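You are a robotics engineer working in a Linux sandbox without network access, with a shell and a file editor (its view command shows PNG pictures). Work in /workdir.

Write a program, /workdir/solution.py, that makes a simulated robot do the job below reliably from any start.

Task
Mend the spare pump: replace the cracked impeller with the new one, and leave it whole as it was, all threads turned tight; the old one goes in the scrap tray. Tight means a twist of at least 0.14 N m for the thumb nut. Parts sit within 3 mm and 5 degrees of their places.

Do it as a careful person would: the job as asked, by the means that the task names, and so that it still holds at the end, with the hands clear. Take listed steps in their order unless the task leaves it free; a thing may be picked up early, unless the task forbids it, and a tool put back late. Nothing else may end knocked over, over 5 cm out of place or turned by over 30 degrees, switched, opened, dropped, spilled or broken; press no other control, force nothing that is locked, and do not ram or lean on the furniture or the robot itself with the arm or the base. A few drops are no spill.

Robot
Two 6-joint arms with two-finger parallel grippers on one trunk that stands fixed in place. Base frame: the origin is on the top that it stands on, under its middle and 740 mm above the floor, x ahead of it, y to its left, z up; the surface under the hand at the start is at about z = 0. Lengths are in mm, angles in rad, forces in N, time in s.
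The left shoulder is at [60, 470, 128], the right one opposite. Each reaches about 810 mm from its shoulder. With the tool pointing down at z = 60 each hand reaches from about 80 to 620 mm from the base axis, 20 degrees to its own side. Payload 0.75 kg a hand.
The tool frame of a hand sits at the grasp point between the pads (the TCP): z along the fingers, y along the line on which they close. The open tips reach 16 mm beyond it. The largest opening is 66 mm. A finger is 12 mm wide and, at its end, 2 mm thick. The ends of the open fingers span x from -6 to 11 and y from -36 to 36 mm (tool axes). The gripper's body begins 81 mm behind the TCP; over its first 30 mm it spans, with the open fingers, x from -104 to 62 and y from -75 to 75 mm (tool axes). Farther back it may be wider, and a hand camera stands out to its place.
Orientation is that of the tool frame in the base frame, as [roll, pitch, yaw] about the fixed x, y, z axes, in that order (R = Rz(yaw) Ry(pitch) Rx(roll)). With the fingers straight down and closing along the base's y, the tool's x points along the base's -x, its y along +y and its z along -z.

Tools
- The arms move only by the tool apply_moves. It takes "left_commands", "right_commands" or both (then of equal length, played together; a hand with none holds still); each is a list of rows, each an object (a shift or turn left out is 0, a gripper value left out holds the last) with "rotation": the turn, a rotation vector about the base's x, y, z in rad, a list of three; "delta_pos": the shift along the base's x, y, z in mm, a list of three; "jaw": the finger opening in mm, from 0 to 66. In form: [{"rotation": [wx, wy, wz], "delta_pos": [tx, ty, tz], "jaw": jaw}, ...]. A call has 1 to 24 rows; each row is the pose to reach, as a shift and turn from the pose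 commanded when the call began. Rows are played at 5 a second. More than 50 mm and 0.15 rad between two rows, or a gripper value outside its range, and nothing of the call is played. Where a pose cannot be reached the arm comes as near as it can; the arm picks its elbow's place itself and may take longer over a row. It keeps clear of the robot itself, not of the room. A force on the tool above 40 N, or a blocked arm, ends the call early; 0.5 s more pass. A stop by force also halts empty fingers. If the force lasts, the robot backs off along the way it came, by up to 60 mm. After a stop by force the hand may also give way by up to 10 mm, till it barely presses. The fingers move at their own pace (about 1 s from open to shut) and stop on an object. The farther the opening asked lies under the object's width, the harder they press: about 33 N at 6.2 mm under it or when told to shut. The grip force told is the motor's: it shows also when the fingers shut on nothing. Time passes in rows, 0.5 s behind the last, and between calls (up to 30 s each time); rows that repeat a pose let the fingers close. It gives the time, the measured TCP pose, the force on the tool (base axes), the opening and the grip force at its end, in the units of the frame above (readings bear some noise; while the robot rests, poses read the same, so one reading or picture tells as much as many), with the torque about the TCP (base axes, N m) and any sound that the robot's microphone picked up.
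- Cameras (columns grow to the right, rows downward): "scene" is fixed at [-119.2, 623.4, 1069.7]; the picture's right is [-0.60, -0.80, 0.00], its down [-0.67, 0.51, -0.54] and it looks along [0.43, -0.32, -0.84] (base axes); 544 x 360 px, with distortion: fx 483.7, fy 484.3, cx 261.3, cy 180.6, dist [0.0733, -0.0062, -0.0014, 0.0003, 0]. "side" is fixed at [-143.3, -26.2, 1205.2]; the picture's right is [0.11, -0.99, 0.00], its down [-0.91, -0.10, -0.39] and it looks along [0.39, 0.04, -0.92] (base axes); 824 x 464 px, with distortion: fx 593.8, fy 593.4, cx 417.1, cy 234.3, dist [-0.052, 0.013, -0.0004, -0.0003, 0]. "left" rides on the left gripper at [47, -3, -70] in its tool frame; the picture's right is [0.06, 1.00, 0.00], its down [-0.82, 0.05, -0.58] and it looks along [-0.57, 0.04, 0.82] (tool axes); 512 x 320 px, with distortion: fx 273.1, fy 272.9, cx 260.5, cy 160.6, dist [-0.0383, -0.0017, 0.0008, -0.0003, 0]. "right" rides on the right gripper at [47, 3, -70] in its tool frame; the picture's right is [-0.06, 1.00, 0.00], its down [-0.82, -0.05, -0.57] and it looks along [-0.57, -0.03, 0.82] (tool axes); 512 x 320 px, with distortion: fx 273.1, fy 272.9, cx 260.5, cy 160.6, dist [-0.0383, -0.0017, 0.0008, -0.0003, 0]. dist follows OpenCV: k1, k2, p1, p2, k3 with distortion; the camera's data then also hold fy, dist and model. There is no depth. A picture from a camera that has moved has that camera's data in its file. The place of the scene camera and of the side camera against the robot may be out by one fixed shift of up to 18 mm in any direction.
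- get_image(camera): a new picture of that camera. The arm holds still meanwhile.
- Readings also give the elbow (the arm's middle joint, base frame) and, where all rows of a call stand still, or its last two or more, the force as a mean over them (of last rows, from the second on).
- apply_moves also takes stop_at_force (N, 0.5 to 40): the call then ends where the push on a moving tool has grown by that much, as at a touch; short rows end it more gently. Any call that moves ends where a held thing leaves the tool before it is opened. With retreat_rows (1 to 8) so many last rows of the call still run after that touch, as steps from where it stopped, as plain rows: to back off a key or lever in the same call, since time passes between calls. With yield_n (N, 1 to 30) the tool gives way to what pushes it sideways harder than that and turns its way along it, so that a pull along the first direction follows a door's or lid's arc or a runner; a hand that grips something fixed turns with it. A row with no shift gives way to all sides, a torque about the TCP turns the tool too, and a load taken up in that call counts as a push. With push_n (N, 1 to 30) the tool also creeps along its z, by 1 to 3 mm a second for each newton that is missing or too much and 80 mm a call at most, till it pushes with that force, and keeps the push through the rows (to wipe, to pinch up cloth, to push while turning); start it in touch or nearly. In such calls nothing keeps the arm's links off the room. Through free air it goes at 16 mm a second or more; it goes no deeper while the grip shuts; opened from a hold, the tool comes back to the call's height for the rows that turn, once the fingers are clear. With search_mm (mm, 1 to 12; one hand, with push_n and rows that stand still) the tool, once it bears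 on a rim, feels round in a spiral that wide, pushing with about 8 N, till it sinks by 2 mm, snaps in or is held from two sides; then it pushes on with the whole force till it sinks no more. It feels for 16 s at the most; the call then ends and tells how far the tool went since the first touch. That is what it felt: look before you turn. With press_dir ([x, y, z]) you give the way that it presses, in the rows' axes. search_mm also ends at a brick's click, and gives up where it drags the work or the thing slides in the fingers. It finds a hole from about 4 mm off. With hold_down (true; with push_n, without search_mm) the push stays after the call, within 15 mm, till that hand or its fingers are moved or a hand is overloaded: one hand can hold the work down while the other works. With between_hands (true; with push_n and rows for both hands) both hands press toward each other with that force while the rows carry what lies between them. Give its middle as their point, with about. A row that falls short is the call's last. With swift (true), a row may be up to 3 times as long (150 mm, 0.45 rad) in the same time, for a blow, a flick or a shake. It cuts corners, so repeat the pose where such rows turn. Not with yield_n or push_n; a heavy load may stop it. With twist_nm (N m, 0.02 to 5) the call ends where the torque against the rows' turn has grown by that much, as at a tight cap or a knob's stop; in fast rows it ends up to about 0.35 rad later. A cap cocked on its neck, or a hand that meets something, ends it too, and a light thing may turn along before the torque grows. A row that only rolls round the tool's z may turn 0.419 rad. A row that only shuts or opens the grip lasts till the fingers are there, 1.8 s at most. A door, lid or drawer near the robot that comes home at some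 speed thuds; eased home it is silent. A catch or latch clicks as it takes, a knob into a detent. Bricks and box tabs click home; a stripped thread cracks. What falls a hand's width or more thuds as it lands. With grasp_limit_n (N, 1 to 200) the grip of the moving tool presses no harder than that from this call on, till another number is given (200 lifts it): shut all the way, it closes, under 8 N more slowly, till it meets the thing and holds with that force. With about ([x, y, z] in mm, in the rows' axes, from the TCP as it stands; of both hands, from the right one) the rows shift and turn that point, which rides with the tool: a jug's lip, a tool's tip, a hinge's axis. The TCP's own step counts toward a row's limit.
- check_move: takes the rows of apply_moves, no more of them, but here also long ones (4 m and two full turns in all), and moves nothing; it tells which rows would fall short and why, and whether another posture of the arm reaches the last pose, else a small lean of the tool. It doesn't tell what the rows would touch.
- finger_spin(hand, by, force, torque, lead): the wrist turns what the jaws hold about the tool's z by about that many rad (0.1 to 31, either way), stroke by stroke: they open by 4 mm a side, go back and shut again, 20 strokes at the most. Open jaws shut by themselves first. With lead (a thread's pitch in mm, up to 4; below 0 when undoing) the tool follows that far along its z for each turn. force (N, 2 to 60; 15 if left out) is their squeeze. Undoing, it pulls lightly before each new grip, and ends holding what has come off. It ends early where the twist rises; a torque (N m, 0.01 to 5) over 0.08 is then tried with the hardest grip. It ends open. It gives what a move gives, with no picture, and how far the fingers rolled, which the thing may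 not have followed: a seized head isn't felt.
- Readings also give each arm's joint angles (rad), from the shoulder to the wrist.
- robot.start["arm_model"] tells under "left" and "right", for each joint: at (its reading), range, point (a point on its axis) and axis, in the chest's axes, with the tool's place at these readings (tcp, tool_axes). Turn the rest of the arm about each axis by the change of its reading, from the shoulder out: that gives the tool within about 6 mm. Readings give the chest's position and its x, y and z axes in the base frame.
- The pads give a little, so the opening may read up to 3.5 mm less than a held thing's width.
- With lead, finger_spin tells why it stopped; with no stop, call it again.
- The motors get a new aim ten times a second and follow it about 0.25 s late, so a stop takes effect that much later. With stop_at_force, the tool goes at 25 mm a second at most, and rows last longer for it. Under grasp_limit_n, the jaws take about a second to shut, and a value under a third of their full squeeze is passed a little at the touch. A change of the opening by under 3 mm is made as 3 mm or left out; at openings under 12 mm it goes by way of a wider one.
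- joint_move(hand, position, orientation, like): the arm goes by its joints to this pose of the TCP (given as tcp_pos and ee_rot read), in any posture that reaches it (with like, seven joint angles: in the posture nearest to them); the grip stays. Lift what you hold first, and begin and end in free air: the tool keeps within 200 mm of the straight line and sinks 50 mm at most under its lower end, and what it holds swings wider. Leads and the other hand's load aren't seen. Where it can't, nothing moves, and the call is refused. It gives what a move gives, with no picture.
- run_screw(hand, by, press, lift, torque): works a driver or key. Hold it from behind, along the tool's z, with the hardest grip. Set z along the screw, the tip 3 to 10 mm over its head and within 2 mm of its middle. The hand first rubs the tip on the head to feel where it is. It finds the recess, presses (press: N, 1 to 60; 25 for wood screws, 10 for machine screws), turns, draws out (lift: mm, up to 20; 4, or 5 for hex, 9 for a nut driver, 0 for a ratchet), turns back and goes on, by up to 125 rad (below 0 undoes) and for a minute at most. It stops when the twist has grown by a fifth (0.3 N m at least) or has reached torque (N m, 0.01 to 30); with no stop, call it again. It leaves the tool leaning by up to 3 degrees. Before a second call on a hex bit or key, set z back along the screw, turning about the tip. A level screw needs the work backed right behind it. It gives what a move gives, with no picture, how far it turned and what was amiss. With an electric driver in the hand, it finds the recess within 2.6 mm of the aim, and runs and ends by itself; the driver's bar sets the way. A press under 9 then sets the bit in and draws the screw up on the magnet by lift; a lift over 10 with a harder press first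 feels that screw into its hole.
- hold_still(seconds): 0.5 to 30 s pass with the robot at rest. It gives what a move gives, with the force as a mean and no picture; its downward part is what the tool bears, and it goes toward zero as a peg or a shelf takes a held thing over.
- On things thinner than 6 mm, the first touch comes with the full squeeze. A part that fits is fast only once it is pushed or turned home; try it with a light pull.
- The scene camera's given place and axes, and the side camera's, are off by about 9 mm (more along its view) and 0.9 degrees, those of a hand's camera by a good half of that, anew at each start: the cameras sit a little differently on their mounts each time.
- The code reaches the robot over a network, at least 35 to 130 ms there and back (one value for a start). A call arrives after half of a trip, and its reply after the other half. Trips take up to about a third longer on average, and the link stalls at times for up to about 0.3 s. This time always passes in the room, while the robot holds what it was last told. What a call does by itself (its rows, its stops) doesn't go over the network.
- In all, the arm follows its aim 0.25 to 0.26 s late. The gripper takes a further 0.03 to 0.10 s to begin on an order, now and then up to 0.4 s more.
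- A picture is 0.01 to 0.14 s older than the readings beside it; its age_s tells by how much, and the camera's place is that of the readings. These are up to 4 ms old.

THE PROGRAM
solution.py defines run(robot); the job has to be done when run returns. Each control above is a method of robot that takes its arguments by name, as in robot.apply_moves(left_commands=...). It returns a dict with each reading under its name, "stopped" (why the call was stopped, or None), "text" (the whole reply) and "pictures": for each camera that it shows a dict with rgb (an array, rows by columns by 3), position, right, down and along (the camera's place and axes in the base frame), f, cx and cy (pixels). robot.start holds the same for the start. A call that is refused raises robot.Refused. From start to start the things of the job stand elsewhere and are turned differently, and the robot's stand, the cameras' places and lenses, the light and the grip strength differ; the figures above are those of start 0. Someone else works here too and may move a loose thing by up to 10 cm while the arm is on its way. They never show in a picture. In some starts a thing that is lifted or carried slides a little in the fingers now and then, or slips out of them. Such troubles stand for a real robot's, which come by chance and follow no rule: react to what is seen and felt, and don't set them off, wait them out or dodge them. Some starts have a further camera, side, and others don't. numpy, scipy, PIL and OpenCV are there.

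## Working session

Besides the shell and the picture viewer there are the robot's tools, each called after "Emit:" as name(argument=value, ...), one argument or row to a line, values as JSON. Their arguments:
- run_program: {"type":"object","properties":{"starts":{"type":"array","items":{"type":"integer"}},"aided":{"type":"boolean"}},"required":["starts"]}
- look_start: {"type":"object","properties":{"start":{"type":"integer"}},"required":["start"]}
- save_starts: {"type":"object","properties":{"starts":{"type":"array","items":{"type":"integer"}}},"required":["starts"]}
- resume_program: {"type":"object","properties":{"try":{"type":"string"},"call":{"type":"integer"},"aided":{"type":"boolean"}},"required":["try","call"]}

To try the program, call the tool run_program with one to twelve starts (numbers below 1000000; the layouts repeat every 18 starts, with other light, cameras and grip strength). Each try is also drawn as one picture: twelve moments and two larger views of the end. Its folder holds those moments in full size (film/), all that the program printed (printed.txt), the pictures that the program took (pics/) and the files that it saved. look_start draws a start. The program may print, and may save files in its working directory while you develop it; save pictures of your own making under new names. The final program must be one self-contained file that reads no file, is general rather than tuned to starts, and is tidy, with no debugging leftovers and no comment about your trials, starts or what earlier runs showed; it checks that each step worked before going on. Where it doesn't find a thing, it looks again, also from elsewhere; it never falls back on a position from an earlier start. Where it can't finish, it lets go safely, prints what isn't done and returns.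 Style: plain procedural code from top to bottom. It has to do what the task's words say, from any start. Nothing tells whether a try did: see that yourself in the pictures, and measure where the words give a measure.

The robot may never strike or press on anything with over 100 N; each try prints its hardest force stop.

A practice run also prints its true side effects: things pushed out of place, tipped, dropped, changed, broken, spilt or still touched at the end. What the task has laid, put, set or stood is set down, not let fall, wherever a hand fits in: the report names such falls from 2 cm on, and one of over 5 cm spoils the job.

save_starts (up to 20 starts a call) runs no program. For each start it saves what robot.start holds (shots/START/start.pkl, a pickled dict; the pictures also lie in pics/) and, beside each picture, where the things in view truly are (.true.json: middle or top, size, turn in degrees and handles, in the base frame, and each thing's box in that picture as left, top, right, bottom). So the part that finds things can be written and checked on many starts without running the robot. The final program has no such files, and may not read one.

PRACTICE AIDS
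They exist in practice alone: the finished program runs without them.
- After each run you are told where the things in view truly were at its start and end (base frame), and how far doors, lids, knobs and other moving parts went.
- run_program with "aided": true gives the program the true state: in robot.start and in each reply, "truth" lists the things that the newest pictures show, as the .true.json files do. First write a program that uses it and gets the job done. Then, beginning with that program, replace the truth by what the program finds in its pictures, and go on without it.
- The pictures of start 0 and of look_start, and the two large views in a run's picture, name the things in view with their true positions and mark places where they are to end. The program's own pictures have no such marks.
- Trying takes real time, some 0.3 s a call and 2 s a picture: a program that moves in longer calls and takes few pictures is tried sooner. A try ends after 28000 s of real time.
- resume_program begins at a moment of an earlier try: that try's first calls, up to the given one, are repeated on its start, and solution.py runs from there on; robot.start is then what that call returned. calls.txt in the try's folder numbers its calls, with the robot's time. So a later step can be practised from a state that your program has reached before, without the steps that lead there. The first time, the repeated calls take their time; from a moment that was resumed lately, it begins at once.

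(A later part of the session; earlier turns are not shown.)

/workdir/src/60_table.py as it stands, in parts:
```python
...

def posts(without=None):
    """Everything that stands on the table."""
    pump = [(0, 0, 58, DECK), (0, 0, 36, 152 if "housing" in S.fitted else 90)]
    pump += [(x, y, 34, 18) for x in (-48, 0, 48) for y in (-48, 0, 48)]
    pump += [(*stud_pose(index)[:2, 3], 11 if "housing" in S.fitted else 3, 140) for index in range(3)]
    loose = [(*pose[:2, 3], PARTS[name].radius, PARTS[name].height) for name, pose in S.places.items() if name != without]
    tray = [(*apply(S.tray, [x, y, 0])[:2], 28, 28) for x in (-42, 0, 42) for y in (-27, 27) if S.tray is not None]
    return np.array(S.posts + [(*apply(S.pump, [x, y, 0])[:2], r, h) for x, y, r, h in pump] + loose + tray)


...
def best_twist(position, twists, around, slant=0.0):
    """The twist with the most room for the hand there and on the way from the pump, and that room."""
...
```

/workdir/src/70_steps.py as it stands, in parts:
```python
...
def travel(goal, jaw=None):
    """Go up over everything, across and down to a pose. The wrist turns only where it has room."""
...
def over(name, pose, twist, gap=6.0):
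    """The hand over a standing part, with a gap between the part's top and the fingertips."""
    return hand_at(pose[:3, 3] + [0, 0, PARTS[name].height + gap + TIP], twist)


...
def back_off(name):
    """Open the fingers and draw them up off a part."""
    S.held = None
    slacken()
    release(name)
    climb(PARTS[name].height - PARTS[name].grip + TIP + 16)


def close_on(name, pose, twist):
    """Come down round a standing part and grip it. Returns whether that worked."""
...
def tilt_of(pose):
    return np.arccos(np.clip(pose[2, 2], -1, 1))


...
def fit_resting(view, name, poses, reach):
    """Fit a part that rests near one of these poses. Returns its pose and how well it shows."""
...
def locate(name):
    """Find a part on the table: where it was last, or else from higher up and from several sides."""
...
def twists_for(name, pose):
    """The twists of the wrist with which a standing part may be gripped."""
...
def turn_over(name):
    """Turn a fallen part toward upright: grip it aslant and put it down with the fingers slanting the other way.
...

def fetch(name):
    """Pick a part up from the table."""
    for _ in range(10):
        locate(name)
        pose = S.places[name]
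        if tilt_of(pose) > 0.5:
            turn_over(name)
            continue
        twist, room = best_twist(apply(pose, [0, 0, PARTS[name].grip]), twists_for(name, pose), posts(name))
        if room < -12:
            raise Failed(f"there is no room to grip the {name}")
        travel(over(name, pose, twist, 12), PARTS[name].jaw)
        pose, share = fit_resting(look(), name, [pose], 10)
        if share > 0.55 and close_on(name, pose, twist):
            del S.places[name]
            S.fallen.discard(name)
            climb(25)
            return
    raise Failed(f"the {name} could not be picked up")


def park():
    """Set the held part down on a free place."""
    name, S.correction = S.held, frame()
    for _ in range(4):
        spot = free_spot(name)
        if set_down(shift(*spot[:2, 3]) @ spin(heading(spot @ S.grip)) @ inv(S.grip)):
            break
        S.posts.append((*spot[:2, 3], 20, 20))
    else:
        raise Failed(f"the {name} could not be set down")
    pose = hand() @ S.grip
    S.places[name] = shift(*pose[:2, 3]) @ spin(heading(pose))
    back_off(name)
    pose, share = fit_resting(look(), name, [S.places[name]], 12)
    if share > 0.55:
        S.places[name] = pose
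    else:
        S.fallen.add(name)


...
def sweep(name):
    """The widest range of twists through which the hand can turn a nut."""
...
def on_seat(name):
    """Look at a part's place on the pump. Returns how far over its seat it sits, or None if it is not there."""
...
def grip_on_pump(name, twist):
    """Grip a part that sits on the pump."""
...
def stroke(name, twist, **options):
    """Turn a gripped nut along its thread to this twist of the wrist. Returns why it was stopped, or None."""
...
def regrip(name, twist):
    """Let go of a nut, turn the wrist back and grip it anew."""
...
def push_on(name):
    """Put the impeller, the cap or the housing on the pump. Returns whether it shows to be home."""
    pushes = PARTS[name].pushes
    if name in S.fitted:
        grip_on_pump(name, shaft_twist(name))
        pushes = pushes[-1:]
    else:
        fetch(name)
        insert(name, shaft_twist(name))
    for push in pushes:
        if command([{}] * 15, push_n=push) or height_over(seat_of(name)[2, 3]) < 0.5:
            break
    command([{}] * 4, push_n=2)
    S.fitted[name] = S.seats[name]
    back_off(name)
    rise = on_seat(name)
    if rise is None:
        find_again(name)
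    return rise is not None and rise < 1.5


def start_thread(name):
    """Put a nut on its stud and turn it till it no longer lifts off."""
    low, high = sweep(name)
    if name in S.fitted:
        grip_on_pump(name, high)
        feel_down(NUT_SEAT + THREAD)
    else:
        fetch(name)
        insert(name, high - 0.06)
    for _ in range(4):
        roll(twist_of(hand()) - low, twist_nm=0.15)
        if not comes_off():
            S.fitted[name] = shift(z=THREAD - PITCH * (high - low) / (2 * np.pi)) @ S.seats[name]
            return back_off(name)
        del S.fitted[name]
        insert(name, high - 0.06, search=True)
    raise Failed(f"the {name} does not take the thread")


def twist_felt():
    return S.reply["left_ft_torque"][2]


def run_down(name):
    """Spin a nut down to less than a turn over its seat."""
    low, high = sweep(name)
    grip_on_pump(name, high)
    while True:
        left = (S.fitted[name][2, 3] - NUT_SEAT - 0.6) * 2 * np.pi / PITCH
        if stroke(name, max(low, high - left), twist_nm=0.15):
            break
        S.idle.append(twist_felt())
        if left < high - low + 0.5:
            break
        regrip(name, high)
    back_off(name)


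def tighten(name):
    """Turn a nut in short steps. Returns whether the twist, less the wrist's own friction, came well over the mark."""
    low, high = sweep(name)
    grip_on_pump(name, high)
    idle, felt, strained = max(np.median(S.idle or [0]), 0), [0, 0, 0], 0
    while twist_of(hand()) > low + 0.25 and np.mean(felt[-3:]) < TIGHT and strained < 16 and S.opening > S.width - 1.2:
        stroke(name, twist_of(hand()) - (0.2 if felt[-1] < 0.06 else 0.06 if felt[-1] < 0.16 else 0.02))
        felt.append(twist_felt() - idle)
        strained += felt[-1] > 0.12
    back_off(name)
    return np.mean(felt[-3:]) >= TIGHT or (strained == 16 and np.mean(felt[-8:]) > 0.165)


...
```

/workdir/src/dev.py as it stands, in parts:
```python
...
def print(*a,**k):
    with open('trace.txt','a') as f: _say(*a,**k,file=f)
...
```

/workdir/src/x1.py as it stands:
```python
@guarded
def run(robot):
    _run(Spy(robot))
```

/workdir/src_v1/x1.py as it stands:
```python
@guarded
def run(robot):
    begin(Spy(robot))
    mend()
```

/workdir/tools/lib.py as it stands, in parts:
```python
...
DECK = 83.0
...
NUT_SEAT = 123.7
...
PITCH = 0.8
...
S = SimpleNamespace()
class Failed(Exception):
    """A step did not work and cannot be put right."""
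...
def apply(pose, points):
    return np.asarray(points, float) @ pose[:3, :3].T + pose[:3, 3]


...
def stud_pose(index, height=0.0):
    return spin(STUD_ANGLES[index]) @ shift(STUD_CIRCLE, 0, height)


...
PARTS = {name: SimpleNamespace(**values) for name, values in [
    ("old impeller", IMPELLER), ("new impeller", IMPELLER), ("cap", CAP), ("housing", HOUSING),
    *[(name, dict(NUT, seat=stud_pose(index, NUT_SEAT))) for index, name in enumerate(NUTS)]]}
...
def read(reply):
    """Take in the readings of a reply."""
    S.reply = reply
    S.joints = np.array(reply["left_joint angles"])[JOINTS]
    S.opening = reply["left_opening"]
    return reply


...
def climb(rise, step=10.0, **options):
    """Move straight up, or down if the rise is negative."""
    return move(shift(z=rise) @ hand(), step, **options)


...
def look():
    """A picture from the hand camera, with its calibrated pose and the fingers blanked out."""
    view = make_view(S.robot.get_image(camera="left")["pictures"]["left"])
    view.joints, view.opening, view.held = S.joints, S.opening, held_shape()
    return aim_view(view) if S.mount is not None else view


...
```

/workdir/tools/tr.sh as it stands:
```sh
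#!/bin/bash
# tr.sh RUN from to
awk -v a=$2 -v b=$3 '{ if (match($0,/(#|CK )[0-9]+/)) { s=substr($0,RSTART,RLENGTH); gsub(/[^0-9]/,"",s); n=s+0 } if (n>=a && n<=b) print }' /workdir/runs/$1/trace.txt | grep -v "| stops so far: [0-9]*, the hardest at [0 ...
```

```bash
cd /workdir && grep -n "screw_on third" runs/041_start8/trace.txt; tools/tr.sh 041_start8 690 760 170 | grep -v fit_; echo; tools/tr.sh 041_start17 366 395 170; echo; tools/tr.sh 041_start17 760 830 170
```

```text
349:CK 679 == screw_on third nut 
 #690 t1046 lower_to(22.0,) 1.0 hand [-134.76 158.18 22.11] lean [-0.24 0.32] yaw-163.8 F [0.4, -0.3, 3.6] Tz -0.05 jaw 31.0 lead [ 0.7 -3. -1.6]
 #691 t1047 grasp() 1.0 hand [-134.96 158.59 21.69] lean [0.12 0.35] yaw-163.9 F [1.1, -0.8, 7.1] Tz 0.01 jaw 19.5 lead [ 0.9 -3.4 -1.1]
 #694 t1053 roll(-3.98,) hand [-136.66 161.79 192.63] lean [ 0.18 -0.68] yaw63.7 F [-0.9, -2.4, 0.1] Tz -0.01 jaw 19.5 lead [ 1.4 -4.9 3.9]
 #697 pump fit 0.94 [-0.6 0.06 -0.18] [-0.58 -1.14 -0.82]
 #700 t1062 line_up(22, 0.4) hand [-20.44 -45.11 160.25] lean [0.46 1.06] yaw78.9 F [0.5, -2.1, 1.2] Tz 0.06 jaw 19.5 lead [ 2.8 -0.5 -0.3]
 #701 pump fit 0.94 [-0.18 -0.02 -0.01] [-0.34 0.01 0.72]
 #704 t1067 line_up(22, 0.4) hand [-20.91 -45.43 161.45] lean [0.46 1.18] yaw78.4 F [2.1, -5.4, 1.4] Tz 0.03 jaw 19.5 lead [ 2.9 -0.7 -0.3]
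 #709 t1072 feel_down(128.6,) -0.0 hand [-20.99 -45.26 151.08] lean [0.59 0.74] yaw78.2 F [0.9, -5.4, 7.9] Tz -0.04 jaw 19.5 lead [ 2.9 -0.8 -5.7]
 #710 t1076 roll(5.33,) hand [-18.62 -45.44 150.31] lean [1.4 1.05] yaw133.9 F [1.4, -2.3, 2.7] Tz 0.05 jaw 19.5 lead [ 0.5 -0.7 -4.9]
 #712 t1080 comes_off() 0.0 hand [-19.76 -44.09 155.06] lean [1.45 2.25] yaw134.4 F [0.3, -3.3, -22.7] Tz 0.02 jaw 19.5 lead [ 1.6 -2.8 14.5]
 #716 t1087 roll(-5.36,) hand [-20.3 -44.77 183.18] lean [1.38 2.71] yaw82.3 F [2.4, -6.6, 1.6] Tz -0.01 jaw 31.3 lead [ 1. -0.6 2.1]
 #719 pump fit 0.85 [0.14 0.21 0.21] [ 0.03 -0.47 0.53]
 #722 t1094 line_up() hand [-20.6 -43.19 167. ] lean [ 0.21 -0.13] yaw82.7 F [0.3, -0.6, 3.9] Tz -0.01 jaw 31.3 lead [ 2.8 -0.6 -0.3]
 #724 t1096 lower_to(149.91,) 1.0 hand [-20.36 -43.9 150.46] lean [ 0.23 -0.18] yaw82.7 F [0.4, -1.3, 2.3] Tz 0.02 jaw 31.3 lead [ 2.5 0.2 -0.3]
 #725 t1098 grasp() 1.0 hand [-20.13 -43.29 149.87] lean [ 0.3 -0.04] yaw82.5 F [-0.1, -1.6, 7.7] Tz 0.02 jaw 19.8 lead [ 2.3 -0.5 0.3]
 #726 t1102 roll(5.4,) hand [-19.5 -42.91 149.47] lean [-0.2 0.1] yaw133.5 F [0.5, -3.1, -1.2] Tz -0.01 jaw 19.8 lead [-0.3 -2.1 3.9]
 #728 t1107 roll(-5.4,) hand [-22.4 -41.87 149.22] lean [-0.48 0.74] yaw81.9 F [-0.5, 3.2, -0.9] Tz 0.02 jaw 30.7 lead [ 2.7 -3.1 4.2]
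 #729 t1108 grasp() 1.0 hand [-19.87 -41.52 149.22] lean [-0.34 0.66] yaw82.3 F [-0.2, 3.2, 0.1] Tz 0.01 jaw 19.8 lead [ 0.2 -3.5 4.2]
 #730 apply_moves | stopped in row 4 (left hand): the torque grew by the amount asked; the commanded pose is now the measured one
 #730 t1110 roll(5.39,) stopped in row 4 (left hand): the torque grew by the amount asked; the commanded pose is now the measured one hand [-18.72 -41.84 149.21] lean [0.
CK 733 == tighten third nut 
 #735 t1115 roll(-0.75,) hand [-16.7 -44.34 186.45] lean [0.88 0.21] yaw82.8 F [-0.4, 0.3, -2.0] Tz 0.0 jaw 30.7 lead [-0.7 0.8 8.2]
 #738 pump fit 0.85 [0.18 0. 0.05] [-0.04 0.41 -0.97]
 #741 t1122 line_up() hand [-20.04 -43. 166.39] lean [0.05 0. ] yaw82.6 F [0.4, -1.3, 3.5] Tz -0.01 jaw 30.7 lead [ 2.8 -0.6 -0.3]
 #743 t1124 lower_to(149.13,) 1.0 hand [-19.64 -42.81 149.37] lean [ 0.09 -0.11] yaw82.3 F [0.1, -0.4, 2.6] Tz 0.01 jaw 30.7 lead [ 2.4 -0.7 -0.7]
 #744 t1126 grasp() 1.0 hand [-19.85 -42.91 148.51] lean [0.11 0.02] yaw82.4 F [0.1, -1.9, 9.7] Tz -0.01 jaw 19.5 lead [ 2.6 -0.6 0.2]
 #745 t1126 roll(0.2,) hand [-19.8 -43.02 149.1 ] lean [0.11 0.02] yaw71.3 F [-0.1, 2.3, -2.5] Tz 0.07 jaw 19.5 lead [ 0.1 -2. 3.6]
 #746 t1127 roll(0.06,) hand [-19.85 -42.87 148.25] lean [0.06 0.18] yaw68.0 F [-0.5, 3.2, -4.3] Tz 0.04 jaw 19.5 lead [ 0.1 -2.1 5.1]
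 #747 t1128 roll(0.2,) hand [-20.03 -42.93 148.25] lean [0.02 0.16] yaw56.3 F [0.1, -0.5, 1.8] Tz 0.03 jaw 19.5 lead [ 0.3 -2.1 4.2]
 #748 t1129 roll(0.2,) hand [-20.02 -42.94 148.25] lean [0.03 0.15] yaw45.0 F [0.4, 0.6, -0.6] Tz 0.08 jaw 19.5 lead [ 0.3 -2.1 4.2]
 #749 t1130 roll(0.06,) hand [-19.99 -43.06 148.84] lean [0.03 0.15] yaw41.5 F [-1.0, 1.7, -2.2] Tz 0.02 jaw 19.5 lead [ 0.3 -2. 3.6]
 #750 t1131 roll(0.2,) hand [-19.98 -43.07 148.84] lean [0.03 0.15] yaw30.1 F [0.5, 1.3, -3.2] Tz 0.05 jaw 19.5 lead [ 0.3 -2. 4.2]
 #751 t1132 roll(0.2,) hand [-19.98 -43.08 148.84] lean [0.04 0.14] yaw18.4 F [0.1, -0.1, -0.2] Tz 0.01 jaw 19.5 lead [ 0.3 -2. 4.2]
 #752 t1134 roll(0.2,) hand [-19.98 -43.09 148.84] lean [0.04 0.13] yaw6.9 F [0.3, -0.7, -0.5] Tz 0.02 jaw 19.5 lead [ 0.3 -2. 4.2]
 #753 t1135 roll(0.2,) hand [-19.98 -43.11 148.84] lean [0.04 0.12] yaw-4.2 F [0.0, 0.5, -0.7] Tz 0.06 jaw 19.5 lead [ 0.3 -2. 4.2]
 #754 t1136 roll(0.2,) hand [-20.09 -42.77 147.98] lean [-0.03 0.33] yaw-15.9 F [0.4, -0.1, 0.2] Tz 0.07 jaw 19.5 lead [ 0.4 -2.3 5. ]
 #755 t1136 roll(0.06,) hand [-20.1 -42.77 147.98] lean [-0.03 0.33] yaw-19.3 F [-0.7, 2.0, -2.8] Tz 0.05 jaw 19.2 lead [ 0.4 -2.3 4.2]
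 #756 t1138 roll(0.2,) hand [-20.11 -42.78 147.98] lean [-0.04 0.32] yaw-30.9 F [0.7, 0.1, 2.8] Tz 0.03 jaw 19.2 lead [ 0.4 -2.3 4.2]
 #757 t1138 roll(0.2,) hand [-20.11 -42.79 147.98] lean [-0.04 0.31] yaw-42.2 F [0.7, -1.0, 2.6] Tz -0.01 jaw 19.2 lead [ 0.4 -2.3 4.2]
 #758 t1139 roll(0.2,) hand [-20.13 -42.79 147.98] lean [-0.05 0.3 ] yaw-53.4 F [0.5, -0.3, 1.9] Tz 0.01 jaw 19.2 lead [ 0.4 -2.3 4.2]
 #759 t1140 roll(0.2,) hand [-19.95 -42.74 147.98] lean [-0. 0.31] yaw-65.2 F [1.4, -1.1, 2.4] Tz 0.03 jaw 19.2 lead [ 0.2 -2.4 4.2]
 #760 t1141 roll(0.2,) hand [-19.96 -42.74 147.98] lean [-0.01 0.31] yaw-76.5 F [1.4, -2.4, 2.8] Tz 0.04 jaw 19.2 lead [ 0.2 -2.4 4.2]

 #368 t594 line_up(30, 0.4) hand [ -0.63 0.65 148.46] lean [ 0.29 -0.36] yaw0.4 F [1.8, -3.9, 1.4] Tz -0.02 jaw 15.2 lead [ 2.5 -1.2 -0.8]
 #373 t600 feel_down(102.5,) 2.3 hand [ 0.39 0.98 133.51] lean [ 0.53 -0.83] yaw0.3 F [-0.4, 1.4, 7.6] Tz -0.01 jaw 15.2 lead [ 1.4 -1.3 -7.1]
 #374 apply_moves | the left tool went since the first touch: [-0.9, 1.0, -6.2] / stopped in row 4 (left hand): it sank and bears again, or is held from two sides; the co
 #375 t616 feel_down(102.5,) -3.4 hand [ -0.63 1.45 127.71] lean [ 1.7 -3.6] yaw0.3 F [-1.4, -0.3, 8.1] Tz 0.04 jaw 15.2 lead [-0. 0. -2.5]
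 #383 pump fit 0.63 [-0.07 -0.01 0.01] [0.34 0.24 0.58]
 #383 on_seat new impeller rise 7.537387855644752 shares [0.63 0.39 0.69 0.7 0.69 0.7 0.46 0.34 0.27]
CK 383 == let_go 
CK 386 == push_on new impeller 
 #389 pump fit 0.77 [-0.09 -0.03 -0.12] [-0.22 0.08 -0.88]
 #394 t645 line_up() hand [ -0.08 0.5 134.8 ] lean [0.15 0.18] yaw0.2 F [-0.1, -3.5, 2.0] Tz 0.03 jaw 30.4 lead [ 2.5 -1.3 -0.8]

 #761 pump fit 0.93 [ 0.04 0.38 -0.06] [-1.86 -1.67 -0.54]
 #761 fit_grip share 0.90 [ 0.21 -0.04 21.8 ] tilt [-0.91 -0.03] yaw -3.5
 #764 t1184 line_up(22, 0.4) hand [-19.84 -43.8 160.04] lean [0.05 0.88] yaw73.9 F [-0.1, -0.4, 2.1] Tz 0.01 jaw 19.5 lead [ 2.5 -1. -0.6]
 #765 pump fit 0.92 [0.05 0.02 0.13] [ 0.6 0.25 -0.05]
 #765 fit_grip share 0.85 [ 0.1 0.04 21.82] tilt [-0.07 0.09] yaw -3.6
 #768 t1189 line_up(22, 0.4) hand [-20.15 -43.47 160.6 ] lean [-0.18 0.02] yaw73.6 F [-0.8, -3.5, 0.5] Tz 0.04 jaw 19.5 lead [ 2.5 -1.2 -0.6]
 #771 t1193 feel_down(128.6,) 3.7 hand [-18.77 -42.54 154.17] lean [-0.03 -0.19] yaw73.5 F [0.7, -1.7, 8.2] Tz -0.04 jaw 19.5 lead [ 1.2 -2.1 -5. ]
 #772 apply_moves | the left tool went since the first touch: [10.0, 7.3, -6.0] / stopped in row 4 (left hand): it sank and bears again, or is held from two sides; the co
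 #773 t1205 feel_down(128.6,) -1.7 hand [ -8.77 -36.46 148.73] lean [ 0.15 -1.92] yaw73.5 F [-0.7, 0.9, 8.0] Tz 0.0 jaw 19.1 lead [-0.2 0.8 -2.5]
 #776 pump fit 0.92 [-0.01 -0. -0.17] [-0.62 -0. 0.15]
 #776 fit_grip share 0.87 [ 0.26 0.11 21.57] tilt [-1.79 0.16] yaw -3.6
 #778 t1211 line_up(22, 0.4) hand [-20.66 -44.03 160.03] lean [0.27 1.92] yaw73.4 F [0.3, -3.1, 2.0] Tz 0.03 jaw 19.1 lead [ 2.5 -1. -0.6]
 #779 pump fit 0.96 [0.04 0.03 0.04] [-0.04 -0.47 0.21]
 #779 fit_grip share 0.83 [ 0.14 0.12 21.58] tilt [-1.03 0.21] yaw -3.7
 #787 t1225 line_up(22, 0.4) hand [-19.42 -43.49 161.84] lean [0.18 0.93] yaw73.3 F [0.7, -2.7, 1.8] Tz 0.03 jaw 19.1 lead [ 2.5 -1.2 -0.6]
 #790 t1229 feel_down(128.6,) 4.0 hand [-19.09 -43.14 154.2 ] lean [0.25 0.53] yaw73.4 F [0.9, -1.3, 8.2] Tz -0.02 jaw 19.1 lead [ 2.2 -1.5 -4.5]
 #791 apply_moves | the left tool went since the first touch: [-1.5, 1.2, -4.2] / stopped in row 4 (left hand): it sank and bears again, or is held from two sides; the co
 #793 t1244 feel_down(128.6,) -0.9 hand [-20.48 -42.38 149.31] lean [ 0.95 -1.14] yaw73.6 F [-0.6, 0.3, 8.7] Tz 0.02 jaw 19.1 lead [-0.1 0.4 -5. ]
 #794 t1248 roll(5.37,) hand [-20.32 -42.14 148.83] lean [ 1.67 -0.74] yaw126.8 F [0.5, 1.4, 9.5] Tz -0.01 jaw 19.1 lead [-0.3 0.2 -4.5]
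 #796 t1251 comes_off() 0.0 hand [-20.42 -41.95 150.94] lean [2.14 0.2 ] yaw126.8 F [-1.1, 0.3, 6.2] Tz 0.0 jaw 19.1 lead [0. 0. 0.]
 #801 t1259 roll(-5.39,) hand [-19.45 -47. 188.97] lean [-1.68 0.02] yaw75.6 F [1.7, -6.7, 2.0] Tz 0.0 jaw 31.4 lead [-0.8 3.9 4. ]
 #804 pump fit 0.90 [-0.26 -0.13 -0.12] [ 0.06 0.53 -0.59]
 #807 t1266 line_up() hand [-19.91 -43.17 167.63] lean [ 0.22 -0.29] yaw75.1 F [0.4, 0.0, 2.5] Tz -0.01 jaw 31.4 lead [ 2.5 -1.1 -0.5]
 #809 t1268 lower_to(149.91,) 1.0 hand [-19.47 -43.33 149.6 ] lean [ 0.22 -0.29] yaw75.0 F [-0.5, -0.4, 2.0] Tz 0.02 jaw 31.4 lead [ 2. -0.9 0.1]
 #810 t1269 grasp() 1.0 hand [-20.66 -43. 149.02] lean [ 0.2 -0.18] yaw74.9 F [-0.4, 1.1, 7.7] Tz -0.02 jaw 19.1 lead [ 3.2 -1.2 0.6]
 #811 apply_moves | stopped in row 4 (left hand): the torque grew by the amount asked; the commanded pose is now the measured one
 #811 t1271 roll(5.39,) stopped in row 4 (left hand): the torque grew by the amount asked; the commanded pose is now the measured one hand [-21.42 -42.86 149.2 ] lean [0.
CK 814 == tighten third nut 
 #816 t1276 roll(-0.76,) hand [-19.61 -43.65 186.56] lean [0.42 0.16] yaw75.5 F [1.5, -2.2, -1.0] Tz 0.0 jaw 31.4 lead [-1.6 -0.3 5.6]
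 #819 pump fit 0.91 [-0.06 0.04 0.02] [-0.27 0.12 0.13]
 #822 t1283 line_up() hand [-20.28 -43.41 166.62] lean [ 0.05 -0.04] yaw75.5 F [0.1, -0.1, 2.4] Tz 0.03 jaw 31.4 lead [ 2.5 -1.1 -0.6]
 #823 t1284 lower_to(149.82,) 1.0 hand [-20.14 -43.84 150.33] lean [0.04 0.02] yaw75.4 F [0.3, -0.9, 3.0] Tz 0.02 jaw 31.4 lead [ 2.4 -0.6 0.4]
 #824 t1286 grasp() 1.0 hand [-19.67 -43.19 149.75] lean [0.19 0.16] yaw75.5 F [-0.2, 0.6, 5.4] Tz 0.01 jaw 19.8 lead [ 1.9 -1.2 1. ]
 #825 t1287 roll(0.2,) hand [-20.3 -42.93 149.75] lean [0.01 0.24] yaw63.9 F [-0.5, 1.4, -1.5] Tz 0.03 jaw 19.8 lead [ 0.5 -2.2 3.9]
 #826 t1288 roll(0.2,) hand [-20.76 -43.39 150.33] lean [0.08 0.19] yaw53.2 F [-0.3, 0.2, -3.4] Tz 0.03 jaw 19.8 lead [ 1. -1.7 3.3]
 #827 t1289 roll(0.2,) hand [-20.75 -43.42 150.33] lean [0.09 0.19] yaw41.3 F [-0.2, 2.7, -1.3] Tz 0.0 jaw 19.8 lead [ 1. -1.7 3.9]
 #828 t1290 roll(0.2,) hand [-20.43 -43.02 149.6 ] lean [0.16 0.43] yaw30.2 F [0.8, 3.7, -1.7] Tz 0.08 jaw 19.8 lead [ 0.6 -2.1 4.6]
 #829 t1291 roll(0.06,) hand [-20.44 -43.03 149.6 ] lean [0.16 0.42] yaw26.5 F [0.1, 1.9, -0.5] Tz 0.02 jaw 19.8 lead [ 0.7 -2.1 3.9]
 #830 t1292 roll(0.2,) hand [-20.51 -42.66 149.6 ] lean [0.14 0.53] yaw15.0 F [-0.3, 2.0, -0.4] Tz 0.01 jaw 19.8 lead [ 0.7 -2.5 3.9]
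```

```bash
cd /workdir && python3 - <<'EOF'
p='src/60_table.py'; s=open(p).read()
old=s[s.index('def posts('):s.index('    loose = ')]
new='''def posts(without=None):
    """Everything that stands on the table."""
    pump = [(0, 0, 58, DECK), (0, 0, 26, 120)] + [(x, y, 34, 18) for x in (-48, 0, 48) for y in (-48, 0, 48)]
    pump += [(*stud_pose(index)[:2, 3], 11 if "housing" in S.fitted else 3, 140) for index in range(3)]
    if "housing" in S.fitted:
        pump += [(0, 0, 36, 152), (-53, 0, 15, 113)]
'''
s=s.replace(old,new)
open(p,'w').write(s)

p='src/70_steps.py'; s=open(p).read()
old=s[s.index('def fetch('):s.index('def park(')]
new='''def fetch(name):
    """Pick a part up from the table; after a miss, with the hand turned another way."""
    missed = []
    for _ in range(8):
        locate(name)
        pose = S.places[name]
        if tilt_of(pose) > 0.5:
            turn_over(name)
            continue
        twists = twists_for(name, pose)
        twists = [twist for twist in twists if all(abs(twist - other) > 0.5 for other in missed[-3:])] or twists
        twist, room = best_twist(apply(pose, [0, 0, PARTS[name].grip]), twists, posts(name))
        if room < -12:
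            raise Failed(f"there is no room to grip the {name}")
        travel(over(name, pose, twist, 12), PARTS[name].jaw)
        pose, share = fit_resting(look(), name, [pose], 10)
        if share > 0.55 and close_on(name, pose, twist):
            del S.places[name]
            S.fallen.discard(name)
            climb(25)
            return
        missed.append(twist)
    raise Failed(f"the {name} could not be picked up")


'''
s=s.replace(old,new)
old=s[s.index('def run_down('):s.index('def tighten(')]
new='''def turn_left(name):
    """How far a nut is reckoned to have to turn till it is less than a turn over its seat."""
    return (S.fitted[name][2, 3] - NUT_SEAT - 0.6) * 2 * np.pi / PITCH


def run_down(name):
    """Spin a nut down in whole strokes, till it is near its seat or the twist rises."""
    low, high = sweep(name)
    grip_on_pump(name, high)
    while not stroke(name, max(low, high - turn_left(name)), twist_nm=0.22):
        S.idle.append(twist_felt())
        if turn_left(name) < 0.5:
            break
        regrip(name, high)
    back_off(name)


'''
s=s.replace(old,new)
old=s[s.index('    start_thread(name)\n    run_down(name)'):s.index('    rise = on_seat(name)\n    if rise is None or rise > 2')]
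new='''    start_thread(name)
    for _ in range(8):
        if turn_left(name) > 2:
            run_down(name)
        if tighten(name):
            break
    else:
        raise Failed(f"the {name} does not turn tight")
'''
s=s.replace(old,new)
open(p,'w').write(s)
EOF
./build.sh src/x1.py; python3 - <<'EOF'
import re,glob
for d in sorted(glob.glob('/workdir/runs/041_*')):
    t=open(d+'/trace.txt').read()
    ck=[(int(a),b) for a,b in re.findall(r'CK (\d+) == (\w+ ?[\w ]*)',t)]
    print(d[-8:],' '.join('%s:%d'%(b.split()[0][:5],n2-n) for (n,b),(n2,_) in zip(ck,ck[1:])), 'pics',len(glob.glob(d+'/pics/*.png')))
EOF
```

```text
_start17 unscr:55 park:12 unscr:62 park:10 unscr:62 park:11 pull_:17 park:11 pull_:14 park:12 pull_:21 scrap:36 push_:43 let_g:3 push_:17 push_:41 push_:48 screw:82 tight:47 screw:74 tight:45 screw:74 tight:40 tight:43 tight:39 tight:42 tight:40 tight:41 pics 86
1_start4 unscr:61 park:12 unscr:51 park:11 unscr:50 park:11 pull_:17 park:13 pull_:19 park:13 pull_:22 scrap:25 push_:43 push_:56 push_:55 screw:113 tight:44 screw:17 let_g:0 find_:22 screw:6 turn_:86 tight:40 tight:43 tight:41 tight:37 screw:78 tight:43 tight:44 pics 91
1_start5 unscr:44 park:12 unscr:57 park:12 unscr:56 park:13 pull_:15 park:11 pull_:12 park:13 pull_:17 scrap:26 push_:35 push_:41 push_:43 screw:81 tight:42 screw:81 tight:45 screw:129 let_g:3 screw:124 let_g:3 screw:127 pics 126
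1_start8 unscr:60 park:11 unscr:60 park:11 unscr:48 park:12 pull_:15 park:13 pull_:14 park:13 pull_:21 scrap:28 push_:34 push_:46 push_:46 screw:79 tight:40 screw:70 tight:41 screw:54 tight:42 tight:43 tight:44 tight:40 tight:41 pics 78
```

Emit:
run_program(
  starts=[5,6,7,10,11,12,15],
)

```text
start 5: the program ran to its end; ended at 1300 s after 836 calls; force stops 0; side effects: none; picture: runs/042_start5/film.png
truly, at the start (base frame, mm): new impeller middle [82.0, 283.0, 11.0], turned -67.0 degrees; pump housing middle [145.0, 150.0, 117.0], turned -90.0 degrees; thumb nut middle [198.0, 150.0, 132.0], turned -90.0 degrees; thumb nut middle [130.0, 194.0, 132.0], turned -90.0 degrees; thumb nut middle [130.0, 106.0, 132.0], turned -90.0 degrees; scrap top [289.0, 147.0, 4.0], turned -80.0 degrees; leaflet middle [392.0, 472.0, 133.0], turned -71.0 degrees; scrap tray middle [289.0, 147.0, 14.0], turned -80.0 degrees
truly, at the end (base frame, mm): new impeller middle [150.0, 150.0, 96.0], turned -90.0 degrees; pump housing middle [146.0, 151.0, 117.0], turned -90.0 degrees; shaft cap middle [150.0, 150.0, 115.0], turned -95.0 degrees; thumb nut middle [198.0, 150.0, 132.0], turned -172.0 degrees; thumb nut middle [130.0, 194.0, 132.0], turned 121.0 degrees; thumb nut middle [130.0, 106.0, 132.0], turned -111.0 degrees; cracked impeller middle [278.0, 161.0, 15.0], turned -171.0 degrees; scrap top [289.0, 147.0, 4.0], turned -80.0 degrees; leaflet middle [392.0, 472.0, 133.0], turned -71.0 degrees; scrap tray middle [289.0, 147.0, 14.0], turned -80.0 degrees

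start 6: the program ran to its end; ended at 1308 s after 858 calls; force stops 0; side effects: none; picture: runs/042_start6/film.png
truly, at the start (base frame, mm): new impeller middle [318.0, 285.0, 11.0], turned -131.0 degrees; pump housing middle [195.0, 100.0, 117.0], turned -90.0 degrees; thumb nut middle [248.0, 100.0, 132.0], turned -90.0 degrees; thumb nut middle [180.0, 144.0, 132.0], turned -90.0 degrees; thumb nut middle [180.0, 56.0, 132.0], turned -90.0 degrees; scrap top [185.0, -120.0, 4.0], turned -90.0 degrees; leaflet middle [508.0, 426.0, 133.0], turned -87.0 degrees
truly, at the end (base frame, mm): new impeller middle [200.0, 100.0, 96.0], turned -90.0 degrees; pump housing middle [195.0, 101.0, 117.0], turned -90.0 degrees; thumb nut middle [248.0, 100.0, 132.0], turned -82.0 degrees; thumb nut middle [180.0, 144.0, 132.0], turned 24.0 degrees; thumb nut middle [180.0, 56.0, 132.0], turned 44.0 degrees; cracked impeller middle [180.0, -99.0, 15.0], turned 90.0 degrees; scrap top [185.0, -120.0, 4.0], turned -90.0 degrees; leaflet middle [508.0, 426.0, 133.0], turned -87.0 degrees

start 7: the program ran to its end; ended at 1323 s after 823 calls; force stops 0; side effects: none; picture: runs/042_start7/film.png
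truly, at the start (base frame, mm): new impeller middle [65.0, 297.0, 11.0], turned -132.0 degrees; pump housing middle [245.0, 150.0, 117.0], turned -90.0 degrees; thumb nut middle [298.0, 150.0, 132.0], turned -90.0 degrees; thumb nut middle [230.0, 194.0, 132.0], turned -90.0 degrees; thumb nut middle [230.0, 106.0, 132.0], turned -90.0 degrees; scrap top [235.0, -70.0, 4.0], turned -90.0 degrees; leaflet middle [502.0, 441.0, 133.0], turned -82.0 degrees
truly, at the end (base frame, mm): new impeller middle [250.0, 150.0, 96.0], turned 0.0 degrees; pump housing middle [246.0, 151.0, 117.0], turned -90.0 degrees; shaft cap middle [250.0, 150.0, 114.0], turned -84.0 degrees; thumb nut middle [298.0, 150.0, 132.0], turned -178.0 degrees; thumb nut middle [230.0, 194.0, 132.0], turned -169.0 degrees; thumb nut middle [230.0, 106.0, 132.0], turned 100.0 degrees; cracked impeller middle [230.0, -50.0, 15.0], turned 95.0 degrees; scrap top [235.0, -70.0, 4.0], turned -90.0 degrees; leaflet middle [502.0, 441.0, 133.0], turned -82.0 degrees

start 10: the program ran to its end; ended at 1373 s after 867 calls; force stops 1, the hardest at 42 N; side effects: none; picture: runs/042_start10/film.png
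truly, at the start (base frame, mm): new impeller middle [315.0, 383.0, 11.0], turned -133.0 degrees; pump housing middle [245.0, 150.0, 117.0], turned -90.0 degrees; shaft cap middle [250.0, 150.0, 114.0], turned -90.0 degrees; thumb nut middle [298.0, 150.0, 132.0], turned -90.0 degrees; thumb nut middle [230.0, 194.0, 132.0], turned -90.0 degrees; thumb nut middle [230.0, 106.0, 132.0], turned -90.0 degrees; scrap top [235.0, -70.0, 4.0], turned -90.0 degrees; leaflet middle [542.0, 437.0, 133.0], turned -83.0 degrees
truly, at the end (base frame, mm): new impeller middle [250.0, 150.0, 96.0], turned 180.0 degrees; pump housing middle [245.0, 151.0, 117.0], turned -90.0 degrees; shaft cap middle [250.0, 150.0, 114.0], turned -84.0 degrees; thumb nut middle [298.0, 150.0, 132.0], turned -149.0 degrees; thumb nut middle [230.0, 194.0, 132.0], turned -170.0 degrees; thumb nut middle [230.0, 106.0, 132.0], turned 173.0 degrees; cracked impeller middle [231.0, -50.0, 15.0], turned -6.0 degrees; scrap top [235.0, -70.0, 4.0], turned -90.0 degrees; leaflet middle [542.0, 437.0, 133.0], turned -83.0 degrees

start 11: the program ran to its end; ended at 789 s after 450 calls; force stops 0; side effects: none; picture: runs/042_start11/film.png
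truly, at the start (base frame, mm): new impeller middle [270.0, 343.0, 11.0], turned -110.0 degrees; pump housing middle [245.0, 200.0, 117.0], turned -90.0 degrees; thumb nut middle [298.0, 200.0, 132.0], turned -90.0 degrees; thumb nut middle [230.0, 244.0, 132.0], turned -90.0 degrees; thumb nut middle [230.0, 156.0, 132.0], turned -90.0 degrees; scrap top [235.0, -20.0, 4.0], turned -90.0 degrees; leaflet middle [528.0, 390.0, 133.0], turned -98.0 degrees
truly, at the end (base frame, mm): new impeller middle [251.0, 199.0, 114.0], turned -91.0 degrees; pump housing middle [46.0, 194.0, 34.0], turned -125.0 degrees; shaft cap middle [345.0, 318.0, 6.0], turned -12.0 degrees; thumb nut middle [386.0, 138.0, 8.0], turned -175.0 degrees; thumb nut middle [135.0, 96.0, 8.0], turned 81.0 degrees; thumb nut middle [340.0, 77.0, 8.0], turned 145.0 degrees; cracked impeller middle [229.0, 2.0, 15.0], turned 99.0 degrees; scrap top [235.0, -20.0, 4.0], turned -90.0 degrees; leaflet middle [528.0, 390.0, 133.0], turned -98.0 degrees; scrap tray middle [235.0, -20.0, 14.0], turned -90.0 degrees

start 12: the program ran to its end; ended at 1276 s after 796 calls; force stops 2, the hardest at 40 N; side effects: none; picture: runs/042_start12/film.png
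truly, at the start (base frame, mm): new impeller middle [155.0, 324.0, 11.0], turned 166.0 degrees; pump housing middle [145.0, 150.0, 117.0], turned -90.0 degrees; thumb nut middle [198.0, 150.0, 132.0], turned -90.0 degrees; thumb nut middle [130.0, 194.0, 132.0], turned -90.0 degrees; thumb nut middle [130.0, 106.0, 132.0], turned -90.0 degrees; scrap top [135.0, -70.0, 4.0], turned -90.0 degrees; leaflet middle [418.0, 410.0, 133.0], turned -81.0 degrees
truly, at the end (base frame, mm): new impeller middle [150.0, 150.0, 96.0], turned 180.0 degrees; pump housing middle [146.0, 151.0, 117.0], turned -90.0 degrees; thumb nut middle [198.0, 150.0, 132.0], turned -170.0 degrees; thumb nut middle [130.0, 194.0, 132.0], turned 109.0 degrees; thumb nut middle [130.0, 106.0, 132.0], turned 59.0 degrees; cracked impeller middle [132.0, -52.0, 15.0], turned 85.0 degrees; scrap top [135.0, -70.0, 4.0], turned -90.0 degrees; leaflet middle [418.0, 410.0, 133.0], turned -81.0 degrees

start 15: the program ran to its end; ended at 1079 s after 544 calls; force stops 0; side effects: none; picture: runs/042_start15/film.png
truly, at the start (base frame, mm): new impeller middle [181.0, 302.0, 11.0], turned -145.0 degrees; pump housing middle [145.0, 150.0, 117.0], turned -90.0 degrees; thumb nut middle [198.0, 150.0, 132.0], turned -90.0 degrees; thumb nut middle [130.0, 194.0, 132.0], turned -90.0 degrees; thumb nut middle [130.0, 106.0, 132.0], turned -90.0 degrees; scrap top [135.0, -70.0, 4.0], turned -90.0 degrees; leaflet middle [417.0, 418.0, 133.0], turned -93.0 degrees
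truly, at the end (base frame, mm): new impeller middle [150.0, 150.0, 96.0], turned -180.0 degrees; pump housing middle [419.0, 136.0, 34.0], turned -59.0 degrees; shaft cap middle [150.0, 150.0, 114.0], turned -90.0 degrees; thumb nut middle [14.0, 132.0, 8.0], turned -177.0 degrees; thumb nut middle [11.0, 202.0, 8.0], turned 61.0 degrees; thumb nut middle [249.0, 268.0, 8.0], turned -143.0 degrees; cracked impeller middle [131.0, -48.0, 15.0], turned 85.0 degrees; scrap top [135.0, -70.0, 4.0], turned -90.0 degrees; scrap tray middle [135.0, -70.0, 14.0], turned -90.0 degrees; leaflet middle [417.0, 418.0, 133.0], turned -93.0 degrees
```

```bash
cd /workdir && python3 tools/sum.py 042
```

```text
042_start5 r0.4 r0.7 r0.2 search#470[-2.3,-0.4,-4.5] T27[3,3,4,1] T26[19,24,24,27] r0.8 T27[21,21,23,22] r0.8 T30[19,20,25,26] r0.7 DONE
042_start6 WIDE WIDE search#381[0.0,0.2,-15.1] r0.2 r-0.2 r0.1 search#509[-0.8,-1.4,-4.6] T27[19,22,22,27] r0.6 search#630[-7.3,5.6,-3.8] search#646[-0.3,0.2,-1.4] T31[13,22,25,25] r0.5 T28[22,22,22,30] r0.1 DONE
042_start7 WIDE search#354[-0.1,0.2,-6.7] r0.5 search#403[-0.1,0.6,-0.9] r0.1 r0.2 search#493[-2.1,-0.1,-4.4] T24[23,21,23,30] r0.6 search#614[-1.2,-1.4,-4.4] T31[20,25,25,26] r0.4 T27[20,24,21,24] r0.3 DONE
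042_start10 search#340[0.0,-0.4,-7.5] FORCE #344 push_on at 42 N r13.6 let_go349 r12.1 let_go369 r6.2 let_go389 r0.2 search#439[-0.4,1.1,-4.7] r-0.0 r0.2 T26[19,26,25,29] r0.4 search#648[-0.9,-1.6,-4.5] T32[22,23,23,26] r0.8 let_go782 SLIP third nut at [233.44 108.05 175.91] rel [-22.36 -43.17] after let_go782 r2.0 T8[21,21,23,33] r0.0 DONE
042_start11 search#366[-0.2,0.7,-4.8] let_go382 SLIP new impeller at [263.6 191.2 118.43] rel [ 2.49 -1.94] after let_go382 rNONE#386 WIDE WIDE WIDE WIDE WIDE WIDE #405 FAILED the new impeller was not found <- see_through let_go find_again locate let_go405 WIDE WIDE WIDE WIDE WIDE WIDE #426 FAILED the new impeller was not found <- run see_through push_on fetch locate let_go426 WIDE WIDE WIDE WIDE WIDE WIDE #447 FAILED the new impeller was not found <- run see_through push_on fetch locate Stopped: the new impeller was not found. Not done: put the new impeller on; put the cap on; put the housing on; turn the first nut tight; turn the sec let_go447 #450 FAILED a pose is out of the arm's reach <- run run run climb move joints_at The hand could not get clear: a pose is out of the arm's reach.
042_start12 FORCE #158 unscrew at 40 N FORCE #158 unscrew at 40 N r0.4 r0.1 r0.1 search#485[-1.0,-1.0,-4.5] T27[20,25,17,24] r0.6 search#605[-1.6,-1.4,-4.4] let_go611 SLIP second nut at [133.46 198.65 178.34] rel [-20.44 43.86] after let_go611 r4.2 T5[17,15,24,31] r0.4 let_go720 SLIP third nut at [132.95 111.03 174.82] rel [-22.24 -43.74] after let_go720 r3.2 FORCE #773 screw_on at 40 N T2[40,39] r0.0 DONE
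042_start15 r0.3 r-0.1 #437 apply_moves | heard: thud / stopped in row 6 (left hand let_go437 SLIP housing at [347.29 93.57 167.36] rel [199.97 -49.56] after let_go437 WIDE WIDE WIDE WIDE WIDE WIDE #474 FAILED the housing was not found <- see_through let_go find_again locate let_go474 WIDE WIDE WIDE WIDE WIDE WIDE #506 FAILED the housing was not found <- run see_through push_on fetch locate let_go506 WIDE WIDE WIDE WIDE WIDE WIDE #541 FAILED the housing was not found <- run see_through push_on fetch locate Stopped: the housing was not found. Not done: put the housing on; turn the first nut tight; turn the second nut tight; turn the third nut tight. let_go541 #544 FAILED a pose is out of the arm's reach <- run run run climb move joints_at The hand could not get clear: a pose is out of the arm's reach.
```

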